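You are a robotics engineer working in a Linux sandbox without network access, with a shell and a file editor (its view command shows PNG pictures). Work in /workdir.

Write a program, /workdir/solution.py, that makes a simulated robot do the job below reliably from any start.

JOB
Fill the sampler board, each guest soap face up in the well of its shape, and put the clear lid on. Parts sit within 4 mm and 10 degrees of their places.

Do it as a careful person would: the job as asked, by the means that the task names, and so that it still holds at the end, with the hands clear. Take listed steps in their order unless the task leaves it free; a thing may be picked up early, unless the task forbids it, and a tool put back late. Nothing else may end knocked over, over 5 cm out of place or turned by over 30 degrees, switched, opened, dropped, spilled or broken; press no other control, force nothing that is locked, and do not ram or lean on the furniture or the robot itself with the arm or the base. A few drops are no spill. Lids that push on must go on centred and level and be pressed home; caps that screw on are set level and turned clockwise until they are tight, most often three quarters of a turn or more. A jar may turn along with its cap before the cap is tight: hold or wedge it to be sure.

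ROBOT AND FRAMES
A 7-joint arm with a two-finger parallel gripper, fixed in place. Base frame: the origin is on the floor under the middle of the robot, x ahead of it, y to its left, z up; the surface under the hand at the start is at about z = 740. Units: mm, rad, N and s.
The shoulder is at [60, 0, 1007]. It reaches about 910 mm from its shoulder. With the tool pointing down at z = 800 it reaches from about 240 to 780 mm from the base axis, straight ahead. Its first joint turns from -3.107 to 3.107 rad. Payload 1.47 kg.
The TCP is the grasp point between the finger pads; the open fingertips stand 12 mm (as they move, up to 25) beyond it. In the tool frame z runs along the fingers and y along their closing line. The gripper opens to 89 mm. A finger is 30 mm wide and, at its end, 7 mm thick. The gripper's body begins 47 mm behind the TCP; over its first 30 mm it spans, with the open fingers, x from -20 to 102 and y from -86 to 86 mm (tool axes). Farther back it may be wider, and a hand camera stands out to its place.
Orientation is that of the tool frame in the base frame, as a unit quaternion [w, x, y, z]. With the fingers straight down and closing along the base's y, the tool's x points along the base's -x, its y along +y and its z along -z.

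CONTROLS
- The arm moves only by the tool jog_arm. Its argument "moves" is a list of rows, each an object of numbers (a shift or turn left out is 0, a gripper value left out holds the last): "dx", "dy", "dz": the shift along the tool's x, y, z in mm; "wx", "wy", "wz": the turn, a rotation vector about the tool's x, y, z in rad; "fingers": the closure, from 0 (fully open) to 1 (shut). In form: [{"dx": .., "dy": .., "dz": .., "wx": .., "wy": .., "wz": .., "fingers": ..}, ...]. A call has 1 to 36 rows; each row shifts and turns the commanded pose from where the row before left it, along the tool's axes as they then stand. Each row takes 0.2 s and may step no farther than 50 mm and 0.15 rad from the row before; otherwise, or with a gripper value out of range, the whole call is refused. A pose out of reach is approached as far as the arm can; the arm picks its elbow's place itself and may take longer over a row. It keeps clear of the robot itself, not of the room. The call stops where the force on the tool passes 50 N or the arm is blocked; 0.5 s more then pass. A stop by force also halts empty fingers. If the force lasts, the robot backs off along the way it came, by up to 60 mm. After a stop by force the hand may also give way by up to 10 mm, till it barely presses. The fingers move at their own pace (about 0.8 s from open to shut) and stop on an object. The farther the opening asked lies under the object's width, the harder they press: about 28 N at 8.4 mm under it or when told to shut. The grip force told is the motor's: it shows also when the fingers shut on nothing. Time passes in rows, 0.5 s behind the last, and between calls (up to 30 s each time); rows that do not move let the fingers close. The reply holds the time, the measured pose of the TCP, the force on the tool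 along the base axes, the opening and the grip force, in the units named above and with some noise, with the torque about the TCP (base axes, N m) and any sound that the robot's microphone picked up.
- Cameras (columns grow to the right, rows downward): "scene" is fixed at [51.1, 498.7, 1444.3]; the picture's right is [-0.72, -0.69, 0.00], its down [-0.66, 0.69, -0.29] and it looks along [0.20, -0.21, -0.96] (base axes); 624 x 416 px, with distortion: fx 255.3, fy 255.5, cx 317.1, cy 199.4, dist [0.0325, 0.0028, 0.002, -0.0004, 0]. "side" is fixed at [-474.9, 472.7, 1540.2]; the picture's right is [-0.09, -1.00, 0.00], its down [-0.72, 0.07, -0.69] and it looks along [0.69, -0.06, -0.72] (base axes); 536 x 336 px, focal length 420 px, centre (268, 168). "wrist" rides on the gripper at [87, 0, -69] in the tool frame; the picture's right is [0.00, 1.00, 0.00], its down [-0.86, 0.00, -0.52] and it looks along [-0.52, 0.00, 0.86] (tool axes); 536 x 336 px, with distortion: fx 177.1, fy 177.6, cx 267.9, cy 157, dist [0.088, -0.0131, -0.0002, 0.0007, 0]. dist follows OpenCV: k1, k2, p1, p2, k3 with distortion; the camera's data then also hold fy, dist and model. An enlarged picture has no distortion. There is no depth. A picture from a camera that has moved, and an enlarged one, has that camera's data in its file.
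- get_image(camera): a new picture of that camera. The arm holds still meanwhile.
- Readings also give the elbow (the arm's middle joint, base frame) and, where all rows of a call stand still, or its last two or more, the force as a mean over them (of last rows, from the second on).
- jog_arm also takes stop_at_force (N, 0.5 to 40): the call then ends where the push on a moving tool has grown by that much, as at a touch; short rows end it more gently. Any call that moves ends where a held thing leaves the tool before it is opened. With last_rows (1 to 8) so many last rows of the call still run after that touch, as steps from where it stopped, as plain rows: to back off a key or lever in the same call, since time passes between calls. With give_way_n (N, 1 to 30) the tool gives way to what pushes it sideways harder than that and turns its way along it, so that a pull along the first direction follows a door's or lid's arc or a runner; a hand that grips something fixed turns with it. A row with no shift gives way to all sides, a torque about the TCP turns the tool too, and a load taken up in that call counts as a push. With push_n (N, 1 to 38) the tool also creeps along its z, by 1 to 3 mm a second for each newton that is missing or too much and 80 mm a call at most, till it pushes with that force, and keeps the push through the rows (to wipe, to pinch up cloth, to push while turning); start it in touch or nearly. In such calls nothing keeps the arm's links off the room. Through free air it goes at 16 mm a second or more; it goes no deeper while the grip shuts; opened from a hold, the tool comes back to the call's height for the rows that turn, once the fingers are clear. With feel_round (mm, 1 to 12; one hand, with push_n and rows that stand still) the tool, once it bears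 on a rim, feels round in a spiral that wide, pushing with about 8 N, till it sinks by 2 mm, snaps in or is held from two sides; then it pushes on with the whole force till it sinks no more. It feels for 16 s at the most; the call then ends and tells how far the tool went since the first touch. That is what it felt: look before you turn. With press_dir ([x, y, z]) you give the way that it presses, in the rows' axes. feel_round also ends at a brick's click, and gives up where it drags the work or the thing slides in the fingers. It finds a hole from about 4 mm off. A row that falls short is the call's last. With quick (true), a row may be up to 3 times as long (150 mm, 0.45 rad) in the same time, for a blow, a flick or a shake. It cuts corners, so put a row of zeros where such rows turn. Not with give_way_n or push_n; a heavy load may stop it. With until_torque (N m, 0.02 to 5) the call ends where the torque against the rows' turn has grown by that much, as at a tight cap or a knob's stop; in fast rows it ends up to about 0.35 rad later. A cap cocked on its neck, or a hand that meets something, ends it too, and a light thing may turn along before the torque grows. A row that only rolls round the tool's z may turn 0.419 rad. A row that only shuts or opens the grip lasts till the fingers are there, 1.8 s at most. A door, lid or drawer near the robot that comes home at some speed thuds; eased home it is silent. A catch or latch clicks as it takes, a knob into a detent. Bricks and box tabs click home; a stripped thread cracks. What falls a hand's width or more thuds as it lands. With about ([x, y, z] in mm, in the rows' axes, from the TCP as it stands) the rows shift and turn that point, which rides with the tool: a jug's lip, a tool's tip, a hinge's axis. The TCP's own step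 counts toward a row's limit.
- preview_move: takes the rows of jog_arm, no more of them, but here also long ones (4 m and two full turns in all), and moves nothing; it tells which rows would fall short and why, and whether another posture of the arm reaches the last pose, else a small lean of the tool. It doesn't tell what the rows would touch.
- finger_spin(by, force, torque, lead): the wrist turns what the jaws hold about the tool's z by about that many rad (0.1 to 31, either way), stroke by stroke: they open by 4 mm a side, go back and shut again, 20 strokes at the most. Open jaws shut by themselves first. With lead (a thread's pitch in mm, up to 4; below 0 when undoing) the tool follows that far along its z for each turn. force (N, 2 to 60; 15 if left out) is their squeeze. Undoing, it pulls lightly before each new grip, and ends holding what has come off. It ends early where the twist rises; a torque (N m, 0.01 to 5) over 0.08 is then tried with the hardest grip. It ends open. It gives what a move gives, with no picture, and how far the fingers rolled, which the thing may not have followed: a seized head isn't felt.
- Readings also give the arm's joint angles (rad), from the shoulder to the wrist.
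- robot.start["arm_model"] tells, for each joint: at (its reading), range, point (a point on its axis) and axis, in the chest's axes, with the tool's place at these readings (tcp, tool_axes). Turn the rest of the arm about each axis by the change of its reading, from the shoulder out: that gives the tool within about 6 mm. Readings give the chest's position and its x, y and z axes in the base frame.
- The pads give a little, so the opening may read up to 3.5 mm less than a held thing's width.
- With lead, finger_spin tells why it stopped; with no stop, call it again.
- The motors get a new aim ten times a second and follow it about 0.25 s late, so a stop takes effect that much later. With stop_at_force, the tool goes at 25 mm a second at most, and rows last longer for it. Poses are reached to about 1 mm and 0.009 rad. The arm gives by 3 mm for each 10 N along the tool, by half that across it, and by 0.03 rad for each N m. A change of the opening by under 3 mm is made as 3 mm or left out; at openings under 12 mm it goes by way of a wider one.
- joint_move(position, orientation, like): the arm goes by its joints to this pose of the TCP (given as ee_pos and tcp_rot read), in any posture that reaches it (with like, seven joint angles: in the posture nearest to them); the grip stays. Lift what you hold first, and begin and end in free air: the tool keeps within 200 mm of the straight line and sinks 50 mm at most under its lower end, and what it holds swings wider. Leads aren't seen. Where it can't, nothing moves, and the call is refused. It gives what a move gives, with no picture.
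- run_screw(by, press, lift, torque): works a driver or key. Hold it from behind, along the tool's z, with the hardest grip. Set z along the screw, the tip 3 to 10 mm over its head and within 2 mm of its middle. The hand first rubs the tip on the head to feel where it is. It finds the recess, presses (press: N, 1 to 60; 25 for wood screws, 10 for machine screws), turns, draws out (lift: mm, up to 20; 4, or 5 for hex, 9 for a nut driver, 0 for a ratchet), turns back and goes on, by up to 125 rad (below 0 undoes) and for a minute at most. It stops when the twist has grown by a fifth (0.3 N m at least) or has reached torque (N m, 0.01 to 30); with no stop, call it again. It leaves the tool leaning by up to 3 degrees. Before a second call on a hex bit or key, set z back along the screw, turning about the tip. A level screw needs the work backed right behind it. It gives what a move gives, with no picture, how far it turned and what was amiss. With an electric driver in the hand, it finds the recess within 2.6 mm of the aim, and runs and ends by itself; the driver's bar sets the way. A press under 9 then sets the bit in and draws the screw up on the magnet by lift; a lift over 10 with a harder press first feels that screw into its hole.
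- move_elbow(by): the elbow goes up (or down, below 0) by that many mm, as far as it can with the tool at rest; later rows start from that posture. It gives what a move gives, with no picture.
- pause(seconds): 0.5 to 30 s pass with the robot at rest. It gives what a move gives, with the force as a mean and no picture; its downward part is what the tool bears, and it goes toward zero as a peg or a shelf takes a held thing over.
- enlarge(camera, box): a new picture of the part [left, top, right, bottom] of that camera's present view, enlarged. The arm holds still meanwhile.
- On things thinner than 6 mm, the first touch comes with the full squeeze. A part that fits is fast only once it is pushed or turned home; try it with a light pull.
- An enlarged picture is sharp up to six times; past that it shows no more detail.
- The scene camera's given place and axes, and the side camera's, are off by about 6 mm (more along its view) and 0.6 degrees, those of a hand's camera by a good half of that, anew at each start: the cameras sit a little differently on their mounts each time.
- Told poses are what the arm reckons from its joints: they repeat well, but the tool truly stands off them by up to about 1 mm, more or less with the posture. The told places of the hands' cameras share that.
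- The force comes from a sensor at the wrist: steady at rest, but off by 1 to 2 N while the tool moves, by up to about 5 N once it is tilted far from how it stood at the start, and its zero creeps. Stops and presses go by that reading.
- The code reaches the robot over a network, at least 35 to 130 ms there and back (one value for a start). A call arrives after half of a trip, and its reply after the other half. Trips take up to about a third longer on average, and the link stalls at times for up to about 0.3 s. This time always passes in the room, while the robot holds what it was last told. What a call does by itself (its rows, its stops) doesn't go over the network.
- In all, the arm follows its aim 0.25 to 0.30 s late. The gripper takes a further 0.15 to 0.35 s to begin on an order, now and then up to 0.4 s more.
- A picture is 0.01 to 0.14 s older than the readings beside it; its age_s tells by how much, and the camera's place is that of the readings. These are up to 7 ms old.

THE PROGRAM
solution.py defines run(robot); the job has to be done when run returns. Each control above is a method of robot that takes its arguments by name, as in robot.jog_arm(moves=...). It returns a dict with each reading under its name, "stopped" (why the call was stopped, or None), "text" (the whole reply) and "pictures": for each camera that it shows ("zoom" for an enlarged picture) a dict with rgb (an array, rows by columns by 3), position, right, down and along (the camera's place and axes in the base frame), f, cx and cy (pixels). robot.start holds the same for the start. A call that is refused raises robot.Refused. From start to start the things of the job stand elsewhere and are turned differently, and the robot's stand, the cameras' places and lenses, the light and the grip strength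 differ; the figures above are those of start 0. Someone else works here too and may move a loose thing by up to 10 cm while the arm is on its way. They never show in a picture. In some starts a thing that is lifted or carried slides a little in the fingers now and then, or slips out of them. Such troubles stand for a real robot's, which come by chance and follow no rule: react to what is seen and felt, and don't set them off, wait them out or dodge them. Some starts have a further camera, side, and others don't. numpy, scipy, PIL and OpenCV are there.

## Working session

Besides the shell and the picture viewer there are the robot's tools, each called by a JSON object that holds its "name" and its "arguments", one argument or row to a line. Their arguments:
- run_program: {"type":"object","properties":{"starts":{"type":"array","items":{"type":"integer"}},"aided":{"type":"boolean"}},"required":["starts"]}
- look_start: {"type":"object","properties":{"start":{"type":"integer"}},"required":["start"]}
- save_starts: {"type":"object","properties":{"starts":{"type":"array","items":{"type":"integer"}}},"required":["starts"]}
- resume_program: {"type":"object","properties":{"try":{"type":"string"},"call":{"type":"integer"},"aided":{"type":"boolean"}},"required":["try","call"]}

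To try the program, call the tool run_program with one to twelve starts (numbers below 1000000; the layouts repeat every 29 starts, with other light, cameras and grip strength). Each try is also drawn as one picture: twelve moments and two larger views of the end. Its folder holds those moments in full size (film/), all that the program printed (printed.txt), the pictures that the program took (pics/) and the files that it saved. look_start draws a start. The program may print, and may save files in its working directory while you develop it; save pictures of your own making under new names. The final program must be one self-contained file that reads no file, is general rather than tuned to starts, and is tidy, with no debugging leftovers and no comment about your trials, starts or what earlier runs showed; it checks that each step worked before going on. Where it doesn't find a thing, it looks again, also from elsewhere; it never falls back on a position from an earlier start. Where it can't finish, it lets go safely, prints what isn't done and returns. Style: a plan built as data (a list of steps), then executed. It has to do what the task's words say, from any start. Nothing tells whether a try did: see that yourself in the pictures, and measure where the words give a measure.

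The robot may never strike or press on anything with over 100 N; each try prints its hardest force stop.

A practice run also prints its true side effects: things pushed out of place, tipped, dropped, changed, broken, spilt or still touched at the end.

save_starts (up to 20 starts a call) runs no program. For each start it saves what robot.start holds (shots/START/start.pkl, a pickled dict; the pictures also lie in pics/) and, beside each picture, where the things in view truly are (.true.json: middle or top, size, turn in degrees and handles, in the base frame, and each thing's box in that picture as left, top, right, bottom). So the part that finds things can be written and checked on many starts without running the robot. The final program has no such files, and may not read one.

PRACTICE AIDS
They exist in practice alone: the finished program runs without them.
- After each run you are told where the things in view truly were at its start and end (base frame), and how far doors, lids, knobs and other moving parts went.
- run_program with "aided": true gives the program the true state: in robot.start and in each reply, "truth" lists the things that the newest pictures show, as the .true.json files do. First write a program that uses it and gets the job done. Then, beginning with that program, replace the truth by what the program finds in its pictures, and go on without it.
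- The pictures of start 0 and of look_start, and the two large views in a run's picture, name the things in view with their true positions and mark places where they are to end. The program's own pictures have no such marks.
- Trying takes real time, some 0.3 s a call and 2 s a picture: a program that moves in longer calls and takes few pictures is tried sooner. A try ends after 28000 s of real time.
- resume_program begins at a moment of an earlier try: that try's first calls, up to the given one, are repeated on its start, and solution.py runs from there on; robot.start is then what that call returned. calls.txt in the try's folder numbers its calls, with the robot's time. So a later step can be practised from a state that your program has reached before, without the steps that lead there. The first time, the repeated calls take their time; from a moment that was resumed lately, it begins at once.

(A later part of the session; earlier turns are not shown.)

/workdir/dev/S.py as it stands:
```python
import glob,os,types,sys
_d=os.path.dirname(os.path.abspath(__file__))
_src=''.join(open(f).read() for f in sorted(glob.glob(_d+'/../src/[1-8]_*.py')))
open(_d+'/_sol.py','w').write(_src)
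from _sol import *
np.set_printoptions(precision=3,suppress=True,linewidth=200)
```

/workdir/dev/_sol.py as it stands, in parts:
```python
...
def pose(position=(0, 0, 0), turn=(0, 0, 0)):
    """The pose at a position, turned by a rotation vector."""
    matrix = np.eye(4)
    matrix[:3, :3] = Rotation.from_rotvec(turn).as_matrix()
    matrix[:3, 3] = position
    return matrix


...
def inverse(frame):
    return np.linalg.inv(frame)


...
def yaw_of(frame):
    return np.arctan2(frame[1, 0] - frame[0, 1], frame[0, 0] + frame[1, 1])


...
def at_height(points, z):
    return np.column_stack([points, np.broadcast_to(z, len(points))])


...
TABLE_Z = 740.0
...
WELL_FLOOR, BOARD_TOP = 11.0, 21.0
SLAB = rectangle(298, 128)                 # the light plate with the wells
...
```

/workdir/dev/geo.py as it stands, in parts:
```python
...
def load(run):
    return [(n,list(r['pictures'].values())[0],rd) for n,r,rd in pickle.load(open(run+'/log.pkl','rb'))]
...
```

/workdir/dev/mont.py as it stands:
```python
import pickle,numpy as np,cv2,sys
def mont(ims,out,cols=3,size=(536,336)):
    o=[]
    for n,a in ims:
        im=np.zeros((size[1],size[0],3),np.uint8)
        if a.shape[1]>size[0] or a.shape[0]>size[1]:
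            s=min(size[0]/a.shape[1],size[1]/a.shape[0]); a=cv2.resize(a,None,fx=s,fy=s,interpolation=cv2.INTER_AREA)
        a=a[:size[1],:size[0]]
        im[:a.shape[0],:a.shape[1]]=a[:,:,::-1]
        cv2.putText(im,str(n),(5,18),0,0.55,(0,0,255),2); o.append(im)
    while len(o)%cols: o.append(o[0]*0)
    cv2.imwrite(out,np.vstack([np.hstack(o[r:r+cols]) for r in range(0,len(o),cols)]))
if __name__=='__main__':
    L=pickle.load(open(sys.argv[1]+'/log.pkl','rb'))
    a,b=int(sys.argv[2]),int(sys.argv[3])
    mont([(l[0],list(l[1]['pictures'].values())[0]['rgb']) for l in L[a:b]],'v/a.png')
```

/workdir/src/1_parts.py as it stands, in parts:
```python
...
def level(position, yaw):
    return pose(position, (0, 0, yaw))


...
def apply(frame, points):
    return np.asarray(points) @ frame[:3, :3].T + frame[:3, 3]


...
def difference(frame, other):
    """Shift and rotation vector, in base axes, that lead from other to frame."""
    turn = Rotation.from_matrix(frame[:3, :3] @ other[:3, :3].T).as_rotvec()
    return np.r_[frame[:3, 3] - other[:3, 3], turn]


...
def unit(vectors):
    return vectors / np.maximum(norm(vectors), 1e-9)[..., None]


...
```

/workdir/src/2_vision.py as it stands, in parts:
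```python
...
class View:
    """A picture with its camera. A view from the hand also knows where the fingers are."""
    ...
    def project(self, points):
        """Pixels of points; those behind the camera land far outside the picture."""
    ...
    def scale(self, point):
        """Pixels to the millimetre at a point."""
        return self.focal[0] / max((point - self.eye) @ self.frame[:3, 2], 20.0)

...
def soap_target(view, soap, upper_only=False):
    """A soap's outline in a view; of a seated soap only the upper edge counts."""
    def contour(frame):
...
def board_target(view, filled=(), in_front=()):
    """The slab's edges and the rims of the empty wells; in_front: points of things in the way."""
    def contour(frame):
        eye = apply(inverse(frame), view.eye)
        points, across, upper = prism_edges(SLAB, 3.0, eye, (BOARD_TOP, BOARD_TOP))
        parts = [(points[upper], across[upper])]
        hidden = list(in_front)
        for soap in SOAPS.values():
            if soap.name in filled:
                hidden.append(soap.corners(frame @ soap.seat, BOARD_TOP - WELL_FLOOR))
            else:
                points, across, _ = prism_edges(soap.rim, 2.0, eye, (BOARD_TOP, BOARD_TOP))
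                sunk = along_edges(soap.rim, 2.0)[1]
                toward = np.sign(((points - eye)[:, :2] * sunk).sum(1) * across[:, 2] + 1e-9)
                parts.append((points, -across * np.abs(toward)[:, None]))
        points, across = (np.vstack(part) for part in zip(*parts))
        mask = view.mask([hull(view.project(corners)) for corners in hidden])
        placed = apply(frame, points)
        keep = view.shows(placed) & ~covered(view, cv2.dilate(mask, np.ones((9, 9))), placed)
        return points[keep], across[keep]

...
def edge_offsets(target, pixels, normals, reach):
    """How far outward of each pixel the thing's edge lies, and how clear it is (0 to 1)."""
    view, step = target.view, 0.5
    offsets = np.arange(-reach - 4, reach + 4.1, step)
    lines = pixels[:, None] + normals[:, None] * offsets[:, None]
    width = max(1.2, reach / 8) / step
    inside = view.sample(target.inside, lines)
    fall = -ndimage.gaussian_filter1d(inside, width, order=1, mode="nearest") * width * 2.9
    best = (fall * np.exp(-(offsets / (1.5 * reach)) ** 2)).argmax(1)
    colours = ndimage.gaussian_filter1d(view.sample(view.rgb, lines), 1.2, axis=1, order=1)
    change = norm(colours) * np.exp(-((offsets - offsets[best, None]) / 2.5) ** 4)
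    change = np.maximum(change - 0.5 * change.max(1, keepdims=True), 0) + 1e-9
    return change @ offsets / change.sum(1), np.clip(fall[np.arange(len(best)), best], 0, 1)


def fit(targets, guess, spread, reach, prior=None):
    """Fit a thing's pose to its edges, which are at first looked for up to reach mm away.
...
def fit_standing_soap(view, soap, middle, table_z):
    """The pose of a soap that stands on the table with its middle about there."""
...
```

```bash
cd /workdir && cat solution.py && ls runs runs/006_start13 shots/0 shots/0/pics && cat shots/0/pics/000_scene.true.json | head -80 && cat dev/ba2.py
```

```text
import numpy as np, pickle
from scipy.spatial.transform import Rotation as Rot
np.set_printoptions(precision=3,suppress=True,linewidth=200)
SH=np.array([60.,0,1007]); FLIP=np.diag([1.,-1,-1])
def rot(q): return Rot.from_quat([q[1],q[2],q[3],q[0]]).as_matrix()
def rv(v): return Rot.from_rotvec(v).as_matrix()
def rz(a): return rv([0,0,a])
def wrap(a): return (a+np.pi)%(2*np.pi)-np.pi
def axes(h,lean=0): return rz(h)@FLIP@rv([0,lean,0])
def az(p): return np.arctan2(p[1],p[0]-60)
def tocyl(p,R):
    a=az(p); R=rz(-a)@R; z=R[:,2]; c=np.cross([0,0,-1],z); s=np.linalg.norm(c)
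    t=c/max(s,1e-12)*np.arctan2(s,-z[2]); x=(rv(-t)@R)[:,0]
    return np.array([a,np.hypot(p[0]-60,p[1]),p[2],np.arctan2(x[1],x[0]),t[0],t[1]])
def fromcyl(c):
    return np.array([60+c[1]*np.cos(c[0]),c[1]*np.sin(c[0]),c[2]]), rz(c[0])@rv([c[4],c[5],0])@rz(c[3])@FLIP
def stretch(p,R):
    v=p-246.7*R[:,2]-SH; a=v@R[:,2]; return np.hypot(a,np.sqrt(v@v-a*a)-76)
CAMP=np.array([86.6,0,-69.7])
class Dev:
    def __init__(s,robot):
        s.robot=robot; s.r=robot.start; s.log=[]; s.sync()
        s.T={t['name'].split()[0]:t for t in robot.start.get('truth',[])}
    def sync(s): s.p=np.array(s.r['ee_pos']); s.R=rot(s.r['tcp_rot'])
    def go(s,p,R,f=None,step=40,still=0,**kw):
        p=np.array(p,float); a=tocyl(s.p,s.R); b=tocyl(p,R)
        a[3]=-s.r['joint angles'][6]+wrap(a[3]+s.r['joint angles'][6])
        n=1
        while True:
            P=[fromcyl(a+(b-a)*i/n) for i in range(n+1)]
            D=[(u[1].T@(v[0]-u[0]),Rot.from_matrix(u[1].T@v[1]).as_rotvec()) for u,v in zip(P,P[1:])]
            if all(np.linalg.norm(d)<=step and np.linalg.norm(w)<=.145 for d,w in D): break
            n+=1
        rows=[dict(zip(('dx','dy','dz','wx','wy','wz'),map(float,np.r_[d,w]))) for d,w in D]+[{'dx':0.} for _ in range(still)]
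        if f is not None: rows[0]['fingers']=float(f)
        for i in range(0,len(rows),36):
            s.r=s.robot.jog_arm(moves=rows[i:i+36],**kw)
            if s.r['stopped']: break
        s.p,s.R=p,R
        s.err=(np.array(s.r['ee_pos'])-p,Rot.from_matrix(rot(s.r['tcp_rot'])@R.T).as_rotvec())
        if s.r['stopped'] or np.linalg.norm(s.err[0])>3:
            print('SHORT',p,s.r['ee_pos'],s.r['stopped']); s.sync()
        return s.r
    def jog(s,rows,**kw):
        s.r=s.robot.jog_arm(moves=rows,**kw); return s.r
    def shot(s,name,box=None,cam='wrist'):
        r=s.robot.get_image(camera=cam) if box is None else s.robot.enlarge(camera=cam,box=box)
        s.log.append((name,r,s.r))
        if 'truth' in r:
            for t in r['truth']: s.T[t['name'].split()[0]]=t
        return r
    def zoom(s,name,X,k):
        q=s.R.T@(np.array(X)-s.p)-CAMP
        x,y,z=q[1],q@[-.856,0,-.517],q@[-.517,0,.856]
        x,y=x/z,y/z; r2=x*x+y*y; g=1+.088*r2-.0131*r2*r2
        u,v=267.9+177.1*x*g,157+177.6*y*g; w,h=268/k,168/k
        u=np.clip(u,w,536-w); v=np.clip(v,h,336-h)
        return s.shot(name,[int(round(t)) for t in (u-w,v-h,u+w,v+h)])
    def look(s,X,dist,roll=0,off=0,lean=0):
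        X=np.array(X,float); h=az(X)+roll; R=axes(h,lean)
        c=X+dist*np.array([np.sin(off)*np.cos(h),np.sin(off)*np.sin(h),np.cos(off)])
        p=c-R@CAMP
        tip=p+25*R[:,2]
        if tip[2]<795: print('LOW',tip)
        s.go(p,R,still=2)

    def save(s): pickle.dump(s.log,open('log.pkl','wb'))
def run(robot):
    d=Dev(robot); T=d.T
    b=np.array(T['sampler']['centre']); b[2]=761; Rb=rz(np.radians(T['sampler']['yaw']))
    def up():
        e=d.r['elbow']; d.r=robot.move_elbow(by=300); print('elbow',e,d.r['elbow'],d.r['joint angles'],d.r['time_s'],d.r['stopped'],np.array(d.r['ee_pos'])-d.p)
    for roll,off,lean,dist in [(0,.2,0,300),(1.3,.2,0,240),(2.7,.2,0,300),(-1.8,.2,0,240),(-1.8,.65,0,270),(1.3,0,.4,230),(1.3,.8,-.35,260),(0,.8,-.3,300),(0,0,.4,300)]:
        d.look(b,dist,roll,off,lean); d.zoom(f'board{roll}_{off}_{lean}',b,1.7)
    up()
    for j,y in enumerate((30,-30)):
        for i in range(5):
            X=b+Rb@[(i-2)*57,y,0]
            d.look(X,190,0,0,.543); d.zoom(f'well{j}{i}',X,5.2)
    up()
    for k in ('moon','star','drop','hexagon','oval','clover','heart','square','triangle','diamond'):
        X=np.array(T[k]['centre']); X[2]=764
        d.look(X,190,1.57 if np.hypot(X[0]-60,X[1])<380 else 0,0,.543); d.zoom(k,X,5.2)
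    up()
    for k in ('square','oval','triangle'):
        X=np.array(T[k]['centre']); X[2]=752
        for h in (0,.5):
            d.look(X,230,1.57+h,1.2,-.75); d.zoom(k+'side',X,6)
    d.go(d.p+[0,0,100],axes(az(d.p)))
    up()
    X=b+Rb@[-153,-68,-10]
    d.look(X,240,-2.2,1.15,-.65); d.zoom('boardside',X,6)
    X=b+Rb@[0,-68,-10]
    d.look(X,240,-1.9,1.1,-.65); d.zoom('boardside',X,6)
    d.go(d.p+[0,0,100],axes(az(d.p)))
    X=np.array(T['clear']['centre']); Rl=rz(np.radians(T['clear']['yaw']))
    d.go([X[0],X[1],950],axes(az(X)))
    for roll,off,lean,dist in [(1.3,.1,.4,260),(-1.7,.1,.4,260),(0,0,.5,320),(-1.57,1.1,-.6,300),(1.57,1.1,-.6,300)]:
        d.look(X,dist,roll,off,lean); d.zoom(f'lid{roll}_{off}',X,1.5)
        d.zoom(f'knob{roll}_{off}',X+[0,0,15],6)
        d.zoom(f'lidc{roll}_{off}',X+Rl@[np.sign(roll+.1)*150,np.sign(roll+.1)*65,-15],6)
        if off>1: d.go([X[0],X[1],950],axes(az(X)))
    d.save()
runs:
002_start1
004_start0
005_start13
006_start13
007_start14

runs/006_start13:
calls.txt
film
film.png
log.pkl
pics
printed.txt
solution.py

shots/0:
pics
start.pkl

shots/0/pics:
000_scene.json
000_scene.png
000_scene.true.json
000_side.json
000_side.png
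000_side.true.json
000_wrist.json
000_wrist.png
000_wrist.true.json
{"time_s": 0.0, "things": [{"name": "sampler board", "centre": [345.0, 416.0, 750.0], "size": [306.0, 136.0, 21.0], "yaw": -45.0, "tilt": 0, "foot_top_z": [740.0, 761.0], "box": [235, 132, 288, 235]}, {"name": "heart guest soap", "centre": [235.0, 333.0, 752.0], "size": [40.0, 37.0, 24.0], "yaw": 29.0, "tilt": 0, "foot_top_z": [740.0, 764.0], "box": [302, 178, 316, 194]}, {"name": "star guest soap", "centre": [576.0, 300.0, 752.0], "size": [41.0, 39.0, 24.0], "yaw": -42.0, "tilt": 0, "foot_top_z": [740.0, 764.0], "box": [232, 99, 247, 115]}, {"name": "hexagon guest soap", "centre": [1.0, 579.0, 752.0], "size": [36.0, 41.0, 24.0], "yaw": 60.0, "tilt": 0, "foot_top_z": [740.0, 764.0], "box": [301, 306, 317, 325]}, {"name": "oval guest soap", "centre": [162.0, 679.0, 752.0], "size": [28.0, 45.0, 24.0], "yaw": -128.0, "tilt": 0, "foot_top_z": [740.0, 764.0], "box": [227, 289, 242, 309]}, {"name": "moon guest soap", "centre": [307.0, 297.0, 752.0], "size": [32.0, 44.0, 24.0], "yaw": -1.0, "tilt": 0, "foot_top_z": [740.0, 764.0], "box": [293, 151, 307, 168]}, {"name": "clover guest soap", "centre": [97.0, 638.0, 752.0], "size": [41.0, 41.0, 24.0], "yaw": -29.0, "tilt": 0, "foot_top_z": [740.0, 764.0], "box": [255, 296, 274, 315]}, {"name": "drop guest soap", "centre": [438.0, 526.0, 752.0], "size": [29.0, 44.0, 24.0], "yaw": 156.0, "tilt": 0, "foot_top_z": [740.0, 764.0], "box": [202, 180, 221, 192]}, {"name": "square guest soap", "centre": [-34.0, 728.0, 752.0], "size": [34.0, 34.0, 24.0], "yaw": 14.0, "tilt": 0, "foot_top_z": [740.0, 764.0], "box": [264, 366, 285, 393]}, {"name": "triangle guest soap", "centre": [364.0, 570.0, 752.0], "size": [42.0, 37.0, 24.0], "yaw": 133.0, "tilt": 0, "foot_top_z": [740.0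, 764.0], "box": [207, 205, 225, 222]}, {"name": "diamond guest soap", "centre": [367.0, 664.0, 752.0], "size": [33.0, 50.0, 24.0], "yaw": 111.0, "tilt": 0, "foot_top_z": [740.0, 764.0], "box": [178, 231, 199, 244]}, {"name": "clear sampler lid", "centre": [564.0, 58.0, 771.0], "size": [306.0, 136.0, 61.0], "yaw": -54.0, "tilt": 0, "foot_top_z": [740.0, 801.0], "box": [266, 19, 324, 106]}]}from geo import *
import warnings; warnings.simplefilter('ignore')
L=load('../runs/007_start14')
b0=np.array([546,107,761.]); Rb=rz(np.radians(-9))
W=np.array([[-113.897,33.077],[-57.059,29.928],[-0.159,29.927],[56.803,29.942],[112.285,29.98],[-113.907,-29.984],[-57.058,-32.533],[-0.177,-29.986],[56.801,-30.013],[113.793,-29.999]])
obs=[]
for k,(n,p,rd) in enumerate(L[:9]):
    c=Cam(p); g=p['rgb'][...,0].astype(float)
    G=cv2.GaussianBlur(g,(0,0),.6)
    bg=cv2.morphologyEx(G,cv2.MORPH_CLOSE,np.ones((81,81),np.uint8))
    m=(G<.72*bg).astype(np.uint8)
    for C in cv2.findContours(m,cv2.RETR_LIST,cv2.CHAIN_APPROX_NONE)[0]:
        C=C[:,0]
        if len(C)<40 or C.min()<3 or C[:,0].max()>532 or C[:,1].max()>328: continue
        X=(c.plane(C,761)-b0)@Rb; ce,A=cen(X[:,:2]); j=np.linalg.norm(W-ce,axis=1).argmin()
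        if np.linalg.norm(W[j]-ce)<12 and 700<A<1500: obs.append((k,j,subpix(g,C),A))
def res(x,ret=False):
    he=x[:7]; z=x[7]; Wc=x[8:28].reshape(10,2); A=x[28:38]; ex=x[38:].reshape(-1,6)
    r=[]
    cams=[Cam(L[k][1],he,ex[k]) for k in range(9)]
    for k,j,C,_ in obs:
        X=(cams[k].plane(C,z)-b0)@Rb; ce,a=cen(X[:,:2])
        r.append(np.r_[(ce-Wc[j])/.15,(np.sqrt(a)-A[j])/.3])
    if ret: return np.array(r)
    r=np.ravel(r); r=np.sign(r)*np.sqrt(2*np.sqrt(1+r*r)-2)
    return np.r_[r,(ex/[.4,.4,.4,.0007,.0007,.0007]).ravel(),he[6]/.01]
x=np.r_[np.zeros(7),761,W.ravel(),np.ones(10)*33,np.zeros(9*6)]
s=least_squares(res,x,x_scale='jac',max_nfev=60); x=s.x
print(s.status,s.cost,'he',x[:3],x[3:7]*1000,'z',x[7]); print(x[38:].reshape(-1,6)*[1,1,1,1e3,1e3,1e3]); print(np.median(np.abs(res(x,True)),0)*[.15,.15,.3])
Wc=x[8:28].reshape(10,2); G=np.array([[(i-2)*57,y] for y in (30,-30) for i in range(5)]); I=[1,2,3,5,7,8,9]
f=lambda q:((Wc-q[:2])@rz(q[2])[:2,:2]-G*q[3])
q=least_squares(lambda q:f(q)[I].ravel(),[0,0,0,1]).x; print(q,q[3]*57); print(f(q))
he=x[:7]; zb=x[7]; b0=np.r_[b0[:2],zb]+Rb@[q[0],q[1],0]; Rb=Rb@rz(q[2]); Wc=f(q)
pickle.dump((he,zb,b0,Rb),open('cal14.pkl','wb'))
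names='heart star hexagon oval moon clover drop square triangle diamond'.split()
def contour(g,thr,seed):
    m=(g<thr).astype(np.uint8); n,lab=cv2.connectedComponents(m); m=ndi.binary_fill_holes(lab==lab[seed]).astype(np.uint8)
    return max(cv2.findContours(m,cv2.RETR_EXTERNAL,cv2.CHAIN_APPROX_NONE)[0],key=len)[:,0]
wells={};ims=[]
for j,nm in enumerate(names):
    c=Cam(L[9+j][1],he); C0=np.r_[G[j],0.]
    im=c.rect(b0+Rb@C0,Rb,(28,28),.125); valid=ndi.binary_erosion(im.sum(2)>0,iterations=3,border_value=1)
    g=im[...,0].astype(float); Gs=cv2.GaussianBlur(g,(0,0),1); 
    bg=cv2.morphologyEx(np.where(valid,Gs,0),cv2.MORPH_CLOSE,np.ones((401,401),np.uint8))
    C=contour(Gs/np.maximum(bg,1)+~valid,.6,(224,200 if nm=='moon' else 224))
    S=subpix(g,C,4); P=np.c_[S[:,0]*.125-28,28-S[:,1]*.125]; ce,A=cen(P); P+=(Wc[j]-ce)
    wells[nm]=P; print(nm,'shift',Wc[j]-ce,'size',np.ptp(P,axis=0),(P.min(0)+P.max(0))/2)
    im=im.copy(); cv2.polylines(im,[(S*16).astype(np.int32)],True,(255,0,0),1,cv2.LINE_AA,4); ims.append(im[::1,::1])
T={t['name'].split()[0]:(*t['centre'][:2],t['yaw']) for t in __import__('json').load(open('../shots/14/pics/000_scene.true.json'))['things']}
D={n:p for n,p,_ in L}; soaps={}; im2=[]
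for nm in names:
    c=Cam(D[nm],he); t=T[nm]
    im=c.rect(np.array([t[0],t[1],zb+1]),rz(np.radians(t[2])),(28,28),.125); valid=im.sum(2)>0
    f=np.log(im.astype(float)+8); f=cv2.GaussianBlur(f,(0,0),1)
    col=np.median(f[210:240,(175 if nm=='moon' else 210):(205 if nm=='moon' else 240)].reshape(-1,3),0); tab=np.median(f[valid][:9000],0)
    if nm!='diamond': f=f-f.mean(2,keepdims=True); col-=col.mean(); tab-=tab.mean()
    g=((f-col)@(tab-col))/((tab-col)@(tab-col)); g[~valid]=1
    C=contour(g,.5,(224,190 if nm=='moon' else 224))
    F=im.astype(float); S=ndi.gaussian_filter1d(C.astype(float),3,axis=0,mode='wrap'); tt=np.roll(S,-1,0)-np.roll(S,1,0); n=np.c_[tt[:,1],-tt[:,0]]; n/=np.linalg.norm(n,axis=1)[:,None]
    ts=np.arange(-4,4.01,.25); Q=S[:,None]+n[:,None]*ts[None,:,None]
    v=np.stack([ndi.map_coordinates(F[...,k],[Q[...,1],Q[...,0]],order=3) for k in range(3)],-1); v=ndi.gaussian_filter1d(v,2,axis=0,mode='wrap')
    d=np.linalg.norm(np.diff(v,axis=1),axis=2); d=np.maximum(d-.5*d.max(1,keepdims=True),0); S=S+n*((d*(ts[1:]-.125)).sum(1)/d.sum(1))[:,None]
    P=np.c_[S[:,0]*.125-28,28-S[:,1]*.125]
    soaps[nm]=P; print(nm,'soap',np.ptp(P,axis=0),(P.min(0)+P.max(0))/2)
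    im=im.copy(); cv2.polylines(im,[(S*16).astype(np.int32)],True,(255,0,0),1,cv2.LINE_AA,4); im2.append(im)
A=np.vstack([np.hstack(ims[:5]),np.hstack(ims[5:]),np.hstack(im2[:5]),np.hstack(im2[5:])])
cv2.imwrite('../v/a.png',cv2.resize(A[...,::-1],None,fx=.55,fy=.55,interpolation=cv2.INTER_AREA))
pickle.dump((wells,soaps),open('outl.pkl','wb'))
```

View /workdir/start0/pics/000_scene.png

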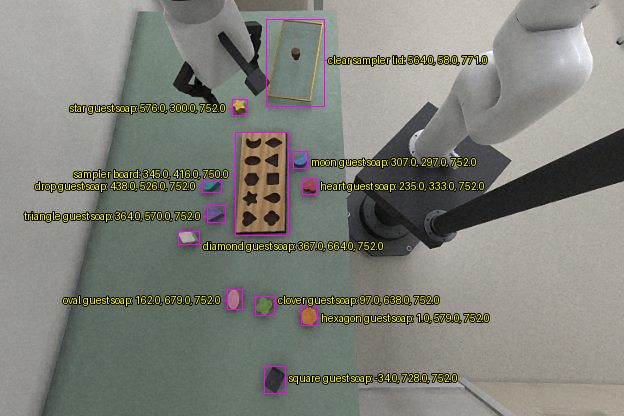

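View /workdir/start0/pics/000_wrist.png

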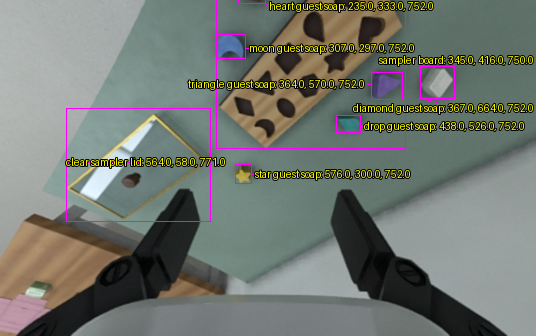

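```bash
cd /workdir && python3 - <<'E'
import re
s=open('src/2_vision.py').read()
old=s[s.index("                sunk = along_edges"):s.index("        points, across = (np.vstack(part)")]
s=s.replace(old,"                parts.append((points, -across))\n")
open('src/2_vision.py','w').write(s)
E
cat > dev/draw.py <<'E'
from S import *
def draw(target,frame,up=2,crop=None):
    v=target.view
    im=cv2.resize(np.uint8(v.rgb),None,fx=up,fy=up,interpolation=cv2.INTER_CUBIC)
    p,a=target.contour(frame)
    if len(p):
        P=apply(frame,p); px=v.project(P); n=unit((a@frame[:3,:3].T@v.frame[:3,:3])[:,:2])
        off,cl=edge_offsets(target,px,n,3.0)
        for q,o,c in zip(px,off,cl):
            good=c>.25 and abs(o)<max(1.2,.4*v.scale(P.mean(0)))
            cv2.circle(im,tuple(np.int32(((q+.5)*up-.5)*16)),16,(0,255,0) if good else (255,0,0),-1,cv2.LINE_AA,4)
    return im
def resid(target,frame):
    v=target.view; p,a=target.contour(frame)
    P=apply(frame,p); px=v.project(P); n=unit((a@frame[:3,:3].T@v.frame[:3,:3])[:,:2])
    off,cl=edge_offsets(target,px,n,3.0)
    return p,a,off/v.scale(P.mean(0)),cl
E
cat > dev/t_board.py <<'E'
from draw import *
from geo import load
from mont import mont
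import pickle,time,sys,json
run,start=('../runs/007_start14',14) if sys.argv[1]=='14' else ('../runs/006_start13',13)
L=load(run)
s=pickle.load(open(f'../shots/{start}/start.pkl','rb'))
T={t['name'].split()[0]:t for t in json.load(open(f'../shots/{start}/pics/000_scene.true.json'))['things']}
tt=View(s['pictures']['wrist']).table_tint
b=level((*T['sampler']['centre'][:2],740),np.radians(T['sampler']['yaw']))
ims=[]
for n,p,rd in L[:9]:
    t0=time.time()
    v=View(p,tt,opening=rd['opening']); tg=board_target(v)
    f=fit([tg],b,(20,20,20,.05,.05,.1),8)
    f2=fit([tg],b@level((0,0,0),np.pi),(20,20,20,.05,.05,.1),8)
    _,_,o,c=resid(tg,f.frame)
    print(n,difference(f.frame,b)*[1,1,1,1e3,1e3,1e3],'q %.2f %d  flipped %.2f'%(f.quality,f.count,f2.quality),'res %.3f %.3f'%(np.median(o),np.median(np.abs(o))),'%.2f'%(time.time()-t0))
    ims.append((n,draw(tg,f.frame,1)))
mont(ims,'../v/a.png')
E
cd dev && python3 t_board.py 13; python3 t_board.py 14
```

```text
board0_0.2_0 [ -2.446   0.51   -0.546  -3.942   5.648 -10.81 ] q 1.00 761  flipped 0.47 res 0.085 0.090 0.19
board1.57_0.2_0 [  0.868  -3.161  -0.802  -8.219  -4.668 -10.73 ] q 1.00 950  flipped 0.42 res 0.090 0.099 0.23
board2.7_0.2_0 [  4.421  -1.78   -0.452  -1.128  -9.394 -10.725] q 1.00 797  flipped 0.48 res 0.091 0.096 0.20
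board-1.57_0.2_0 [  1.552   3.36   -0.918  10.963   1.339 -11.206] q 1.00 950  flipped 0.44 res 0.095 0.106 0.22
board-1.57_0.75_0 [  2.289   3.115   0.264   8.464   0.751 -10.932] q 1.00 651  flipped 0.42 res 0.069 0.075 0.18
board1.57_0_0.4 [  0.538  -2.45   -1.481  -6.543  -2.639 -11.287] q 1.00 950  flipped 0.44 res 0.060 0.069 0.22
board1.57_0.8_-0.35 [ 0.771 -3.588  0.67  -6.679 -6.213 -9.39 ] q 1.00 851  flipped 0.43 res 0.064 0.071 0.20
board0_0.8_-0.3 [-2.755  0.369  1.355 -4.215  6.332 -8.998] q 1.00 907  flipped 0.51 res 0.092 0.104 0.20
board0_0_0.4 [ -1.547   0.862  -1.606   0.151   6.409 -11.283] q 1.00 902  flipped 0.45 res 0.092 0.097 0.20
board0_0.2_0 [ 2.193 -0.865 -2.39  -1.148 -1.401  6.031] q 1.00 798  flipped 0.45 res 0.235 0.235 0.20
board1.3_0.2_0 [ 0.096  0.057 -2.342 -3.196 -0.228  5.064] q 1.00 950  flipped 0.44 res 0.202 0.202 0.23
board2.7_0.2_0 [-1.218 -1.787 -2.225  0.439 -0.656  5.712] q 1.00 781  flipped 0.48 res 0.223 0.223 0.20
board-1.8_0.2_0 [ 0.869 -3.614 -2.729  0.606 -0.402  5.516] q 1.00 940  flipped 0.44 res 0.205 0.205 0.22
board-1.8_0.65_0 [ 0.272 -3.681 -2.875 -2.886 -0.513  5.71 ] q 1.00 777  flipped 0.40 res 0.203 0.203 0.19
board1.3_0_0.4 [ 0.222  1.167 -1.634  0.367 -1.947  5.352] q 1.00 944  flipped 0.45 res 0.169 0.169 0.22
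board1.3_0.8_-0.35 [ 0.476 -1.171 -2.917  0.161  0.114  4.971] q 1.00 851  flipped 0.43 res 0.201 0.201 0.19
board0_0.8_-0.3 [ 0.614 -1.583 -3.537 -2.895  1.087  5.355] q 1.00 808  flipped 0.45 res 0.234 0.234 0.19
board0_0_0.4 [ 3.263 -1.127 -1.47  -2.316 -1.362  4.915] q 1.00 923  flipped 0.48 res 0.248 0.248 0.21
```

View /workdir/v/a.png

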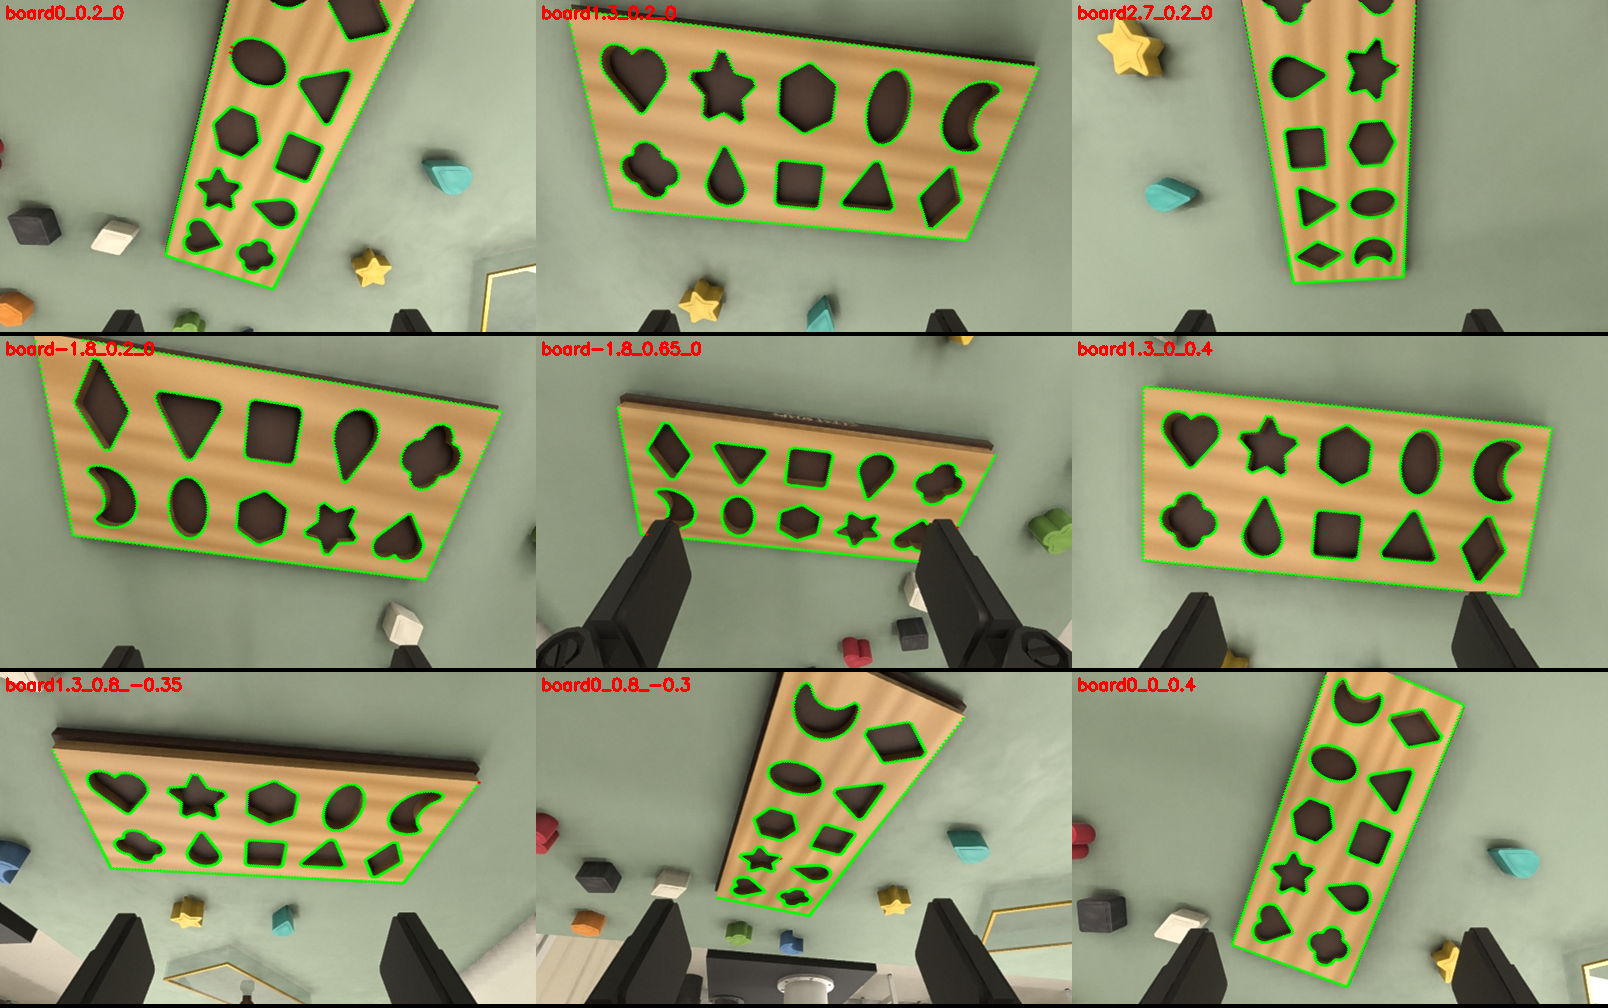

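```bash
cd /workdir && cat > dev/t_cal.py <<'E'
from draw import *
import _sol
from geo import load
from mont import mont
import pickle,time,sys,json
def solve_mount(views, boards):
    corners = at_height(SLAB, BOARD_TOP)
    seen = [apply(inverse(view.frame) @ board, corners) for view, board in zip(views, boards)]
    first=boards[0]
    def misses(x):
        mount, board = pose(x[:3], x[3:6]), level(x[6:9], x[9])
        return np.array([apply(view.told @ mount, points) - apply(board, corners) for view, points in zip(views, seen)])
    def costs(x):
        return np.r_[misses(x).ravel() / 0.6, x[:3] / 4, x[3:6] / 0.01, (x[8] - TABLE_Z-0.8) / 1.0]
    x = optimize.least_squares(costs, np.r_[np.zeros(6), first[:3, 3], yaw_of(first)], x_scale="jac").x
    return x,misses(x)
def get(start):
    run='../runs/007_start14' if start==14 else '../runs/006_start13'
    L=load(run)
    s=pickle.load(open(f'../shots/{start}/start.pkl','rb'))
    T={t['name'].split()[0]:t for t in json.load(open(f'../shots/{start}/pics/000_scene.true.json'))['things']}
    tt=View(s['pictures']['wrist']).table_tint
    b=level((*T['sampler']['centre'][:2],740),np.radians(T['sampler']['yaw']))
    V=[];B=[];O=[]
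    for n,p,rd in L[:9]:
        v=View(p,tt,opening=rd['opening']); tg=board_target(v)
        f=fit([tg],b,(20,20,20,.05,.05,.1),8); V.append(v);B.append(f.frame); O.append(np.median(resid(tg,f.frame)[2]))
    x,m=solve_mount(V,B)
    return L,T,tt,V,B,O,x,m
if __name__=='__main__':
  for start in (13,14):
    L,T,tt,V,B,O,x,m=get(start)
    print(np.array(O)); print(x*[1,1,1,1e3,1e3,1e3,1,1,1,57.3],T['sampler']); print(m.mean(1).T, np.sqrt((m**2).mean()))
    for I in ([0,1,3],[0,1,3,8],[1,3,7,8],[0,1,3,5,7]):
        x,m=solve_mount([V[i] for i in I],[B[i] for i in I]); print(I,x*[1,1,1,1e3,1e3,1e3,1,1,1,57.3])
E
cd dev && python3 t_cal.py; sed -i 's/view.sample(view.rgb, lines), 1.2/view.sample(view.rgb, lines) ** 2.2, 1.2/' ../src/2_vision.py; python3 t_cal.py
```

```text
[0.085 0.09  0.091 0.095 0.069 0.06  0.064 0.092 0.092]
[  1.071  -0.194  -2.587   7.264  -0.612  -4.461 492.192  19.052 741.038   3.591] {'name': 'sampler board', 'centre': [491.0, 19.0, 750.0], 'size': [306.0, 136.0, 21.0], 'yaw': 4.0, 'tilt': 0, 'foot_top_z': [740.0, 761.0], 'box': [251, 168, 346, 219]}
[[ 0.011  0.044 -0.009 -0.053  0.083 -0.016  0.114 -0.195  0.021]
 [ 0.204  0.129  0.004 -0.097 -0.05  -0.09  -0.014 -0.275  0.19 ]
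 [ 0.104 -0.074  0.2   -0.183  0.05   0.005 -0.27   0.308 -0.119]] 0.20813947004312813
[0, 1, 3] [  1.06   -0.357  -2.317   6.872  -1.165  -2.686 492.156  19.127 740.694   3.472]
[0, 1, 3, 8] [  0.901  -0.373  -2.412   6.617   0.423  -5.199 492.162  19.124 740.764   3.645]
[1, 3, 7, 8] [  1.001  -0.072  -2.715   7.413  -0.821  -3.363 492.141  19.091 741.167   3.536]
[0, 1, 3, 5, 7] [  1.186  -0.267  -2.52    7.147  -1.906  -1.916 492.121  19.081 740.982   3.432]
[0.235 0.202 0.223 0.205 0.203 0.169 0.201 0.234 0.248]
[  0.714   3.114  -2.067  -0.733  -2.408   3.317 546.382 105.243 740.863  -8.918] {'name': 'sampler board', 'centre': [546.0, 107.0, 750.0], 'size': [306.0, 136.0, 21.0], 'yaw': -9.0, 'tilt': 0, 'foot_top_z': [740.0, 761.0], 'box': [210, 139, 302, 177]}
[[ 0.091  0.045  0.226  0.054 -0.081 -0.089  0.222 -0.413 -0.055]
 [ 0.158  0.107 -0.068 -0.093 -0.107 -0.04   0.099  0.053 -0.109]
 [ 0.169  0.217  0.338 -0.18  -0.241  0.007  0.08  -0.542  0.159]] 0.22085878384824031
[0, 1, 3] [  0.531   3.066  -1.726  -0.531   0.018  -0.769 546.429 105.267 740.61   -8.645]
[0, 1, 3, 8] [  0.798   3.009  -1.65   -0.601  -2.942   4.054 546.413 105.266 740.539  -8.97 ]
[1, 3, 7, 8] [  0.687   3.328  -2.232  -0.523  -1.957   2.211 546.274 105.191 740.998  -8.863]
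[0, 1, 3, 5, 7] [  0.718   3.18   -2.223  -0.952  -1.865   2.241 546.343 105.221 740.973  -8.848]
[-0.028  0.001 -0.017  0.006 -0.021 -0.021 -0.037 -0.029 -0.032]
[  1.082  -0.132  -2.529   7.565  -0.633  -4.432 492.182  19.039 740.963   3.589] {'name': 'sampler board', 'centre': [491.0, 19.0, 750.0], 'size': [306.0, 136.0, 21.0], 'yaw': 4.0, 'tilt': 0, 'foot_top_z': [740.0, 761.0], 'box': [251, 168, 346, 219]}
[[ 0.001  0.053 -0.021 -0.072  0.087 -0.022  0.122 -0.174  0.027]
 [ 0.211  0.107 -0.011 -0.073 -0.075 -0.087  0.011 -0.281  0.198]
 [ 0.04  -0.059  0.156 -0.177  0.05   0.013 -0.229  0.346 -0.126]] 0.21120204975914664
[0, 1, 3] [  1.035  -0.232  -2.329   7.329  -1.051  -2.694 492.148  19.118 740.69    3.474]
[0, 1, 3, 8] [  0.859  -0.337  -2.435   6.73    0.666  -5.391 492.147  19.112 740.745   3.659]
[1, 3, 7, 8] [  0.974  -0.113  -2.683   7.358  -0.691  -3.466 492.139  19.077 741.107   3.543]
[0, 1, 3, 5, 7] [  1.192  -0.197  -2.472   7.503  -1.953  -1.781 492.113  19.073 740.919   3.423]
[0.016 0.042 0.015 0.05  0.02  0.025 0.004 0.003 0.036]
[  0.745   3.204  -1.901  -0.174  -2.479   3.252 546.378 105.216 740.696  -8.919] {'name': 'sampler board', 'centre': [546.0, 107.0, 750.0], 'size': [306.0, 136.0, 21.0], 'yaw': -9.0, 'tilt': 0, 'foot_top_z': [740.0, 761.0], 'box': [210, 139, 302, 177]}
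[[ 0.054  0.017  0.206  0.019 -0.12  -0.107  0.226 -0.268 -0.028]
 [ 0.121  0.052 -0.085 -0.045 -0.137 -0.022  0.092  0.143 -0.119]
 [ 0.033  0.202  0.225 -0.194 -0.261 -0.006  0.116 -0.296  0.173]] 0.18535135580862203
[0, 1, 3] [  0.525   3.232  -1.763   0.036  -0.041  -0.576 546.404 105.231 740.602  -8.665]
[0, 1, 3, 8] [  0.794   3.111  -1.707  -0.318  -3.004   4.249 546.379 105.23  740.549  -8.99 ]
[1, 3, 7, 8] [  0.695   3.206  -2.027  -0.529  -1.799   1.676 546.307 105.169 740.802  -8.834]
[0, 1, 3, 5, 7] [  0.732   3.234  -2.019  -0.352  -1.695   1.591 546.355 105.209 740.773  -8.816]
```

```bash
cd /workdir && cat > dev/t_soap.py <<'E'
from t_cal import *
start=int(sys.argv[1])
L,T,tt,V,B,O,x,m=get(start)
X=pose(x[:3],x[3:6]); tz=x[8]
ims=[]
for k,(n,p,rd) in enumerate(L):
    nm=[s for s in SOAPS if n.startswith(s)]
    if not nm: continue
    nm=nm[0]; soap=SOAPS[nm]; t0=time.time()
    v=View(p,tt,X,rd['opening']); c=np.array(T[nm]['centre'])
    f=fit_standing_soap(v,soap,c,tz); tg=soap_target(v,soap)
    P,A,o,cl=resid(tg,f.frame); up=P[:,2]>21.9; lo=P[:,2]<1.5
    g=fit([tg],f.frame,FREE,1)
    print('%-18s'%n,f.frame[:2,3],'%.1f'%((np.degrees(yaw_of(f.frame)))%(360/soap.order)),'q %.2f %d'%(f.quality,f.count),'up %.2f lo %.2f side %.2f abs %.2f'%(*[np.median(o[s]) if s.any() else 9 for s in (up,lo,~up&~lo)],np.median(np.abs(o))),'free',difference(g.frame,f.frame)*[1,1,1,57,57,57],'%.2f'%(time.time()-t0))
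    ims.append((n,draw(tg,f.frame,1)[:,100:436]))
mont(ims,'../v/a.png',cols=6,size=(336,332))
E
cd dev && python3 t_soap.py 14;  python3 t_soap.py 13
```

```text
moon               [279.855  72.469] 220.9 q 1.00 159 up 0.06 lo -0.11 side 0.08 abs 0.07 free [ 0.028 -0.028  0.691 -0.022 -0.01  -0.022] 0.23
star               [436.784 -40.711] 2.4 q 1.00 137 up 0.03 lo 9.00 side 0.08 abs 0.07 free [-0.019 -0.081  1.094 -0.217  0.083 -0.015] 0.17
drop               [555.905 -70.984] 346.9 q 1.00 112 up 0.05 lo 9.00 side 0.03 abs 0.05 free [-0.452  0.355  0.743  0.928  1.187  0.063] 0.20
hexagon            [281.591 380.794] 19.9 q 1.00 124 up 0.04 lo 9.00 side 0.04 abs 0.04 free [ 0.047  0.117  0.425  0.353 -0.161  0.001] 0.15
oval               [340.897 468.145] 143.9 q 1.00 117 up 0.03 lo 9.00 side 0.03 abs 0.03 free [ 0.094 -0.044  0.449 -0.112 -0.25  -0.004] 0.20
clover             [296.422 157.985] 83.1 q 1.00 127 up 0.04 lo 9.00 side 0.04 abs 0.05 free [ 0.179  0.108  0.576  0.337 -0.447  0.01 ] 0.18
heart              [481.006 377.868] 162.5 q 1.00 123 up 0.05 lo 9.00 side 0.04 abs 0.05 free [ 0.05   0.025  0.719  0.047 -0.146 -0.015] 0.23
square             [409.902 332.689] 10.7 q 1.00 130 up -0.02 lo 9.00 side 9.00 abs 0.02 free [ 0.051  0.042 -0.283  0.111 -0.141 -0.003] 0.19
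triangle           [548.5   452.566] 28.0 q 1.00 125 up 0.06 lo 9.00 side 0.06 abs 0.06 free [-0.22  -0.161  0.831 -0.384  0.566  0.023] 0.20
diamond            [414.806 248.717] 28.2 q 1.00 121 up 0.07 lo 9.00 side 0.07 abs 0.07 free [-0.138 -0.087  0.848 -0.231  0.325 -0.016] 0.20
squareside         [410.142 332.304] 11.9 q 0.97 156 up 0.15 lo 0.10 side -0.10 abs 0.13 free [-0.34   0.555  0.269 -0.537 -0.467 -0.747] 0.20
squareside         [410.558 332.568] 10.3 q 0.88 156 up 0.10 lo 0.11 side -0.14 abs 0.11 free [-0.841  0.154  0.268  0.055 -0.728  0.775] 0.20
ovalside           [340.779 468.352] 143.9 q 0.99 143 up 0.10 lo 0.12 side -0.04 abs 0.10 free [-0.199  0.083  0.122 -0.63  -0.653 -0.546] 0.20
ovalside           [340.594 468.144] 142.8 q 0.99 143 up 0.12 lo 0.16 side -0.07 abs 0.11 free [-4.334  0.222  1.68  -0.333  1.739 -3.391] 0.19
triangleside       [548.019 453.103] 28.4 q 0.94 151 up 0.27 lo 0.06 side -0.07 abs 0.14 free [-0.308  0.324  0.332 -0.795 -0.818  0.076] 0.19
triangleside       [547.623 453.251] 29.0 q 0.99 151 up 0.19 lo 0.22 side -0.07 abs 0.18 free [-1.666  0.375  0.727 -0.225 -0.396 -0.425] 0.21
moon               [ 652.363 -110.356] 333.9 q 1.00 109 up 0.06 lo -0.17 side 0.10 abs 0.10 free [-0.291 -0.805  1.088 -2.391  0.688 -0.06 ] 0.23
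moon1              [ 652.175 -110.437] 334.0 q 0.94 159 up 0.20 lo 0.26 side 0.06 abs 0.17 free [ 0.344  0.675  0.929 -0.57   0.254 -0.202] 0.26
moon2              [ 652.185 -110.034] 334.6 q 1.00 159 up 0.16 lo 0.16 side -0.01 abs 0.13 free [ 0.081 -0.964  1.094 -0.209 -0.131 -0.441] 0.23
star               [ 348.157 -140.746] 70.0 q 1.00 128 up 0.04 lo 9.00 side 0.08 abs 0.07 free [-0.166  0.244  0.912  0.604  0.416  0.012] 0.21
star1              [ 348.113 -139.871] 70.1 q 1.00 154 up 0.08 lo 0.12 side -0.04 abs 0.08 free [ 0.312  0.332  0.431  0.133 -0.22   0.03 ] 0.20
star2              [ 348.192 -141.357] 70.1 q 1.00 153 up 0.07 lo 0.10 side 0.02 abs 0.06 free [-0.066 -0.458  0.467 -0.273 -0.057 -0.031] 0.22
drop               [ 253.899 -150.891] 114.9 q 1.00 98 up 0.02 lo 9.00 side 0.03 abs 0.04 free [-0.183  0.809  0.371  2.195  0.436 -0.068] 0.22
drop1              [ 254.116 -150.79 ] 115.1 q 0.96 138 up 0.08 lo 0.25 side -0.08 abs 0.12 free [ 0.685  0.532  1.005 -0.341  0.816 -0.156] 0.23
drop2              [ 253.521 -151.866] 115.0 q 0.96 138 up 0.17 lo 0.15 side 0.02 abs 0.11 free [-0.364 -1.007  1.318  0.25  -0.237  0.186] 0.21
hexagon            [269.13  -15.261] 3.3 q 1.00 101 up 0.00 lo 9.00 side 9.00 abs 0.02 free [ 0.078  0.007  0.001  0.019 -0.223 -0.002] 0.18
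hexagon1           [268.973 -14.901] 3.3 q 0.98 150 up 0.01 lo -0.04 side -0.00 abs 0.04 free [-0.061 -0.182 -0.063 -0.919  0.302 -0.06 ] 0.19
hexagon2           [269.408 -15.587] 3.4 q 1.00 150 up 0.06 lo 0.04 side 0.00 abs 0.04 free [-0.003 -0.055  0.173  0.605  0.222  0.065] 0.18
oval               [455.343 201.004] 60.1 q 1.00 117 up 0.00 lo 9.00 side 0.00 abs 0.01 free [ 0.057  0.191  0.072  0.527 -0.146 -0.002] 0.23
oval1              [455.321 200.985] 59.2 q 1.00 143 up 0.07 lo 0.06 side -0.05 abs 0.07 free [-0.06   0.611  0.448  1.394  0.058 -0.507] 0.21
oval2              [455.043 201.424] 60.2 q 1.00 143 up 0.05 lo 0.02 side 0.01 abs 0.04 free [ 0.039 -0.02   0.186  0.72   0.57  -0.005] 0.23
clover             [602.822 166.45 ] 66.8 q 1.00 127 up 0.08 lo 9.00 side 0.02 abs 0.08 free [ 0.029  0.098  0.777  0.272 -0.12   0.03 ] 0.23
clover1            [602.438 166.703] 66.6 q 1.00 150 up 0.11 lo 0.15 side -0.03 abs 0.11 free [ 0.018  0.65   0.757 -0.585 -0.193  0.158] 0.23
clover2            [602.655 166.813] 67.3 q 0.95 154 up 0.14 lo 0.19 side 0.01 abs 0.14 free [ 0.582 -0.989  1.151 -0.111  0.062  0.022] 0.22
heart              [480.966 319.583] 98.6 q 1.00 105 up 0.10 lo 9.00 side 0.04 abs 0.05 free [ 0.003 -0.055  0.817 -0.081 -0.088 -0.092] 0.26
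heart1             [475.969 319.877] 226.8 q 0.55 149 up 0.11 lo -0.06 side 0.01 abs 0.21 free [-0.293  0.601  0.57   1.55   0.535  0.534] 0.24
heart2             [480.453 320.055] 97.5 q 0.63 147 up 0.22 lo 1.00 side 0.00 abs 0.23 free [ 2.052 -2.094  2.826  0.228  1.77   0.293] 0.25
square             [402.935 278.905] 63.8 q 1.00 110 up -0.00 lo 9.00 side 9.00 abs 0.01 free [ 0.07  -0.127 -0.064 -0.367 -0.191 -0.009] 0.22
square1            [403.169 278.67 ] 63.7 q 0.94 156 up 0.04 lo 0.08 side -0.19 abs 0.08 free [-0.157  0.281  0.248  0.317  0.344 -0.047] 0.21
square2            [402.935 279.216] 63.6 q 0.94 156 up 0.04 lo 0.01 side -0.12 abs 0.10 free [ 0.419 -0.051  0.459  1.006 -0.217 -0.529] 0.22
triangle           [249.941 309.148] 8.7 q 1.00 118 up 0.03 lo 9.00 side 0.03 abs 0.03 free [ 0.197 -0.055  0.303 -0.153 -0.504  0.012] 0.21
triangle1          [249.595 309.572] 8.7 q 1.00 151 up 0.04 lo 0.05 side -0.01 abs 0.04 free [-0.192  0.135  0.229 -0.043  0.24  -0.064] 0.22
triangle2          [249.706 309.364] 8.7 q 0.99 151 up 0.04 lo 0.02 side -0.00 abs 0.04 free [ 0.191 -0.047  0.267  0.278  0.407 -0.063] 0.22
diamond            [368.74  453.297] 7.8 q 1.00 112 up 0.08 lo 9.00 side 0.07 abs 0.07 free [-0.324 -0.016  1.018  0.106  0.83  -0.096] 0.22
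diamond1           [368.304 453.143] 7.5 q 1.00 147 up 0.08 lo 0.12 side 0.08 abs 0.09 free [-0.437  0.591  0.91  -0.413 -0.462  0.224] 0.21
diamond2           [368.807 453.052] 7.8 q 1.00 147 up 0.11 lo 0.11 side -0.01 abs 0.10 free [ 0.8   -0.223  0.829  0.025 -0.358  0.347] 0.22
```

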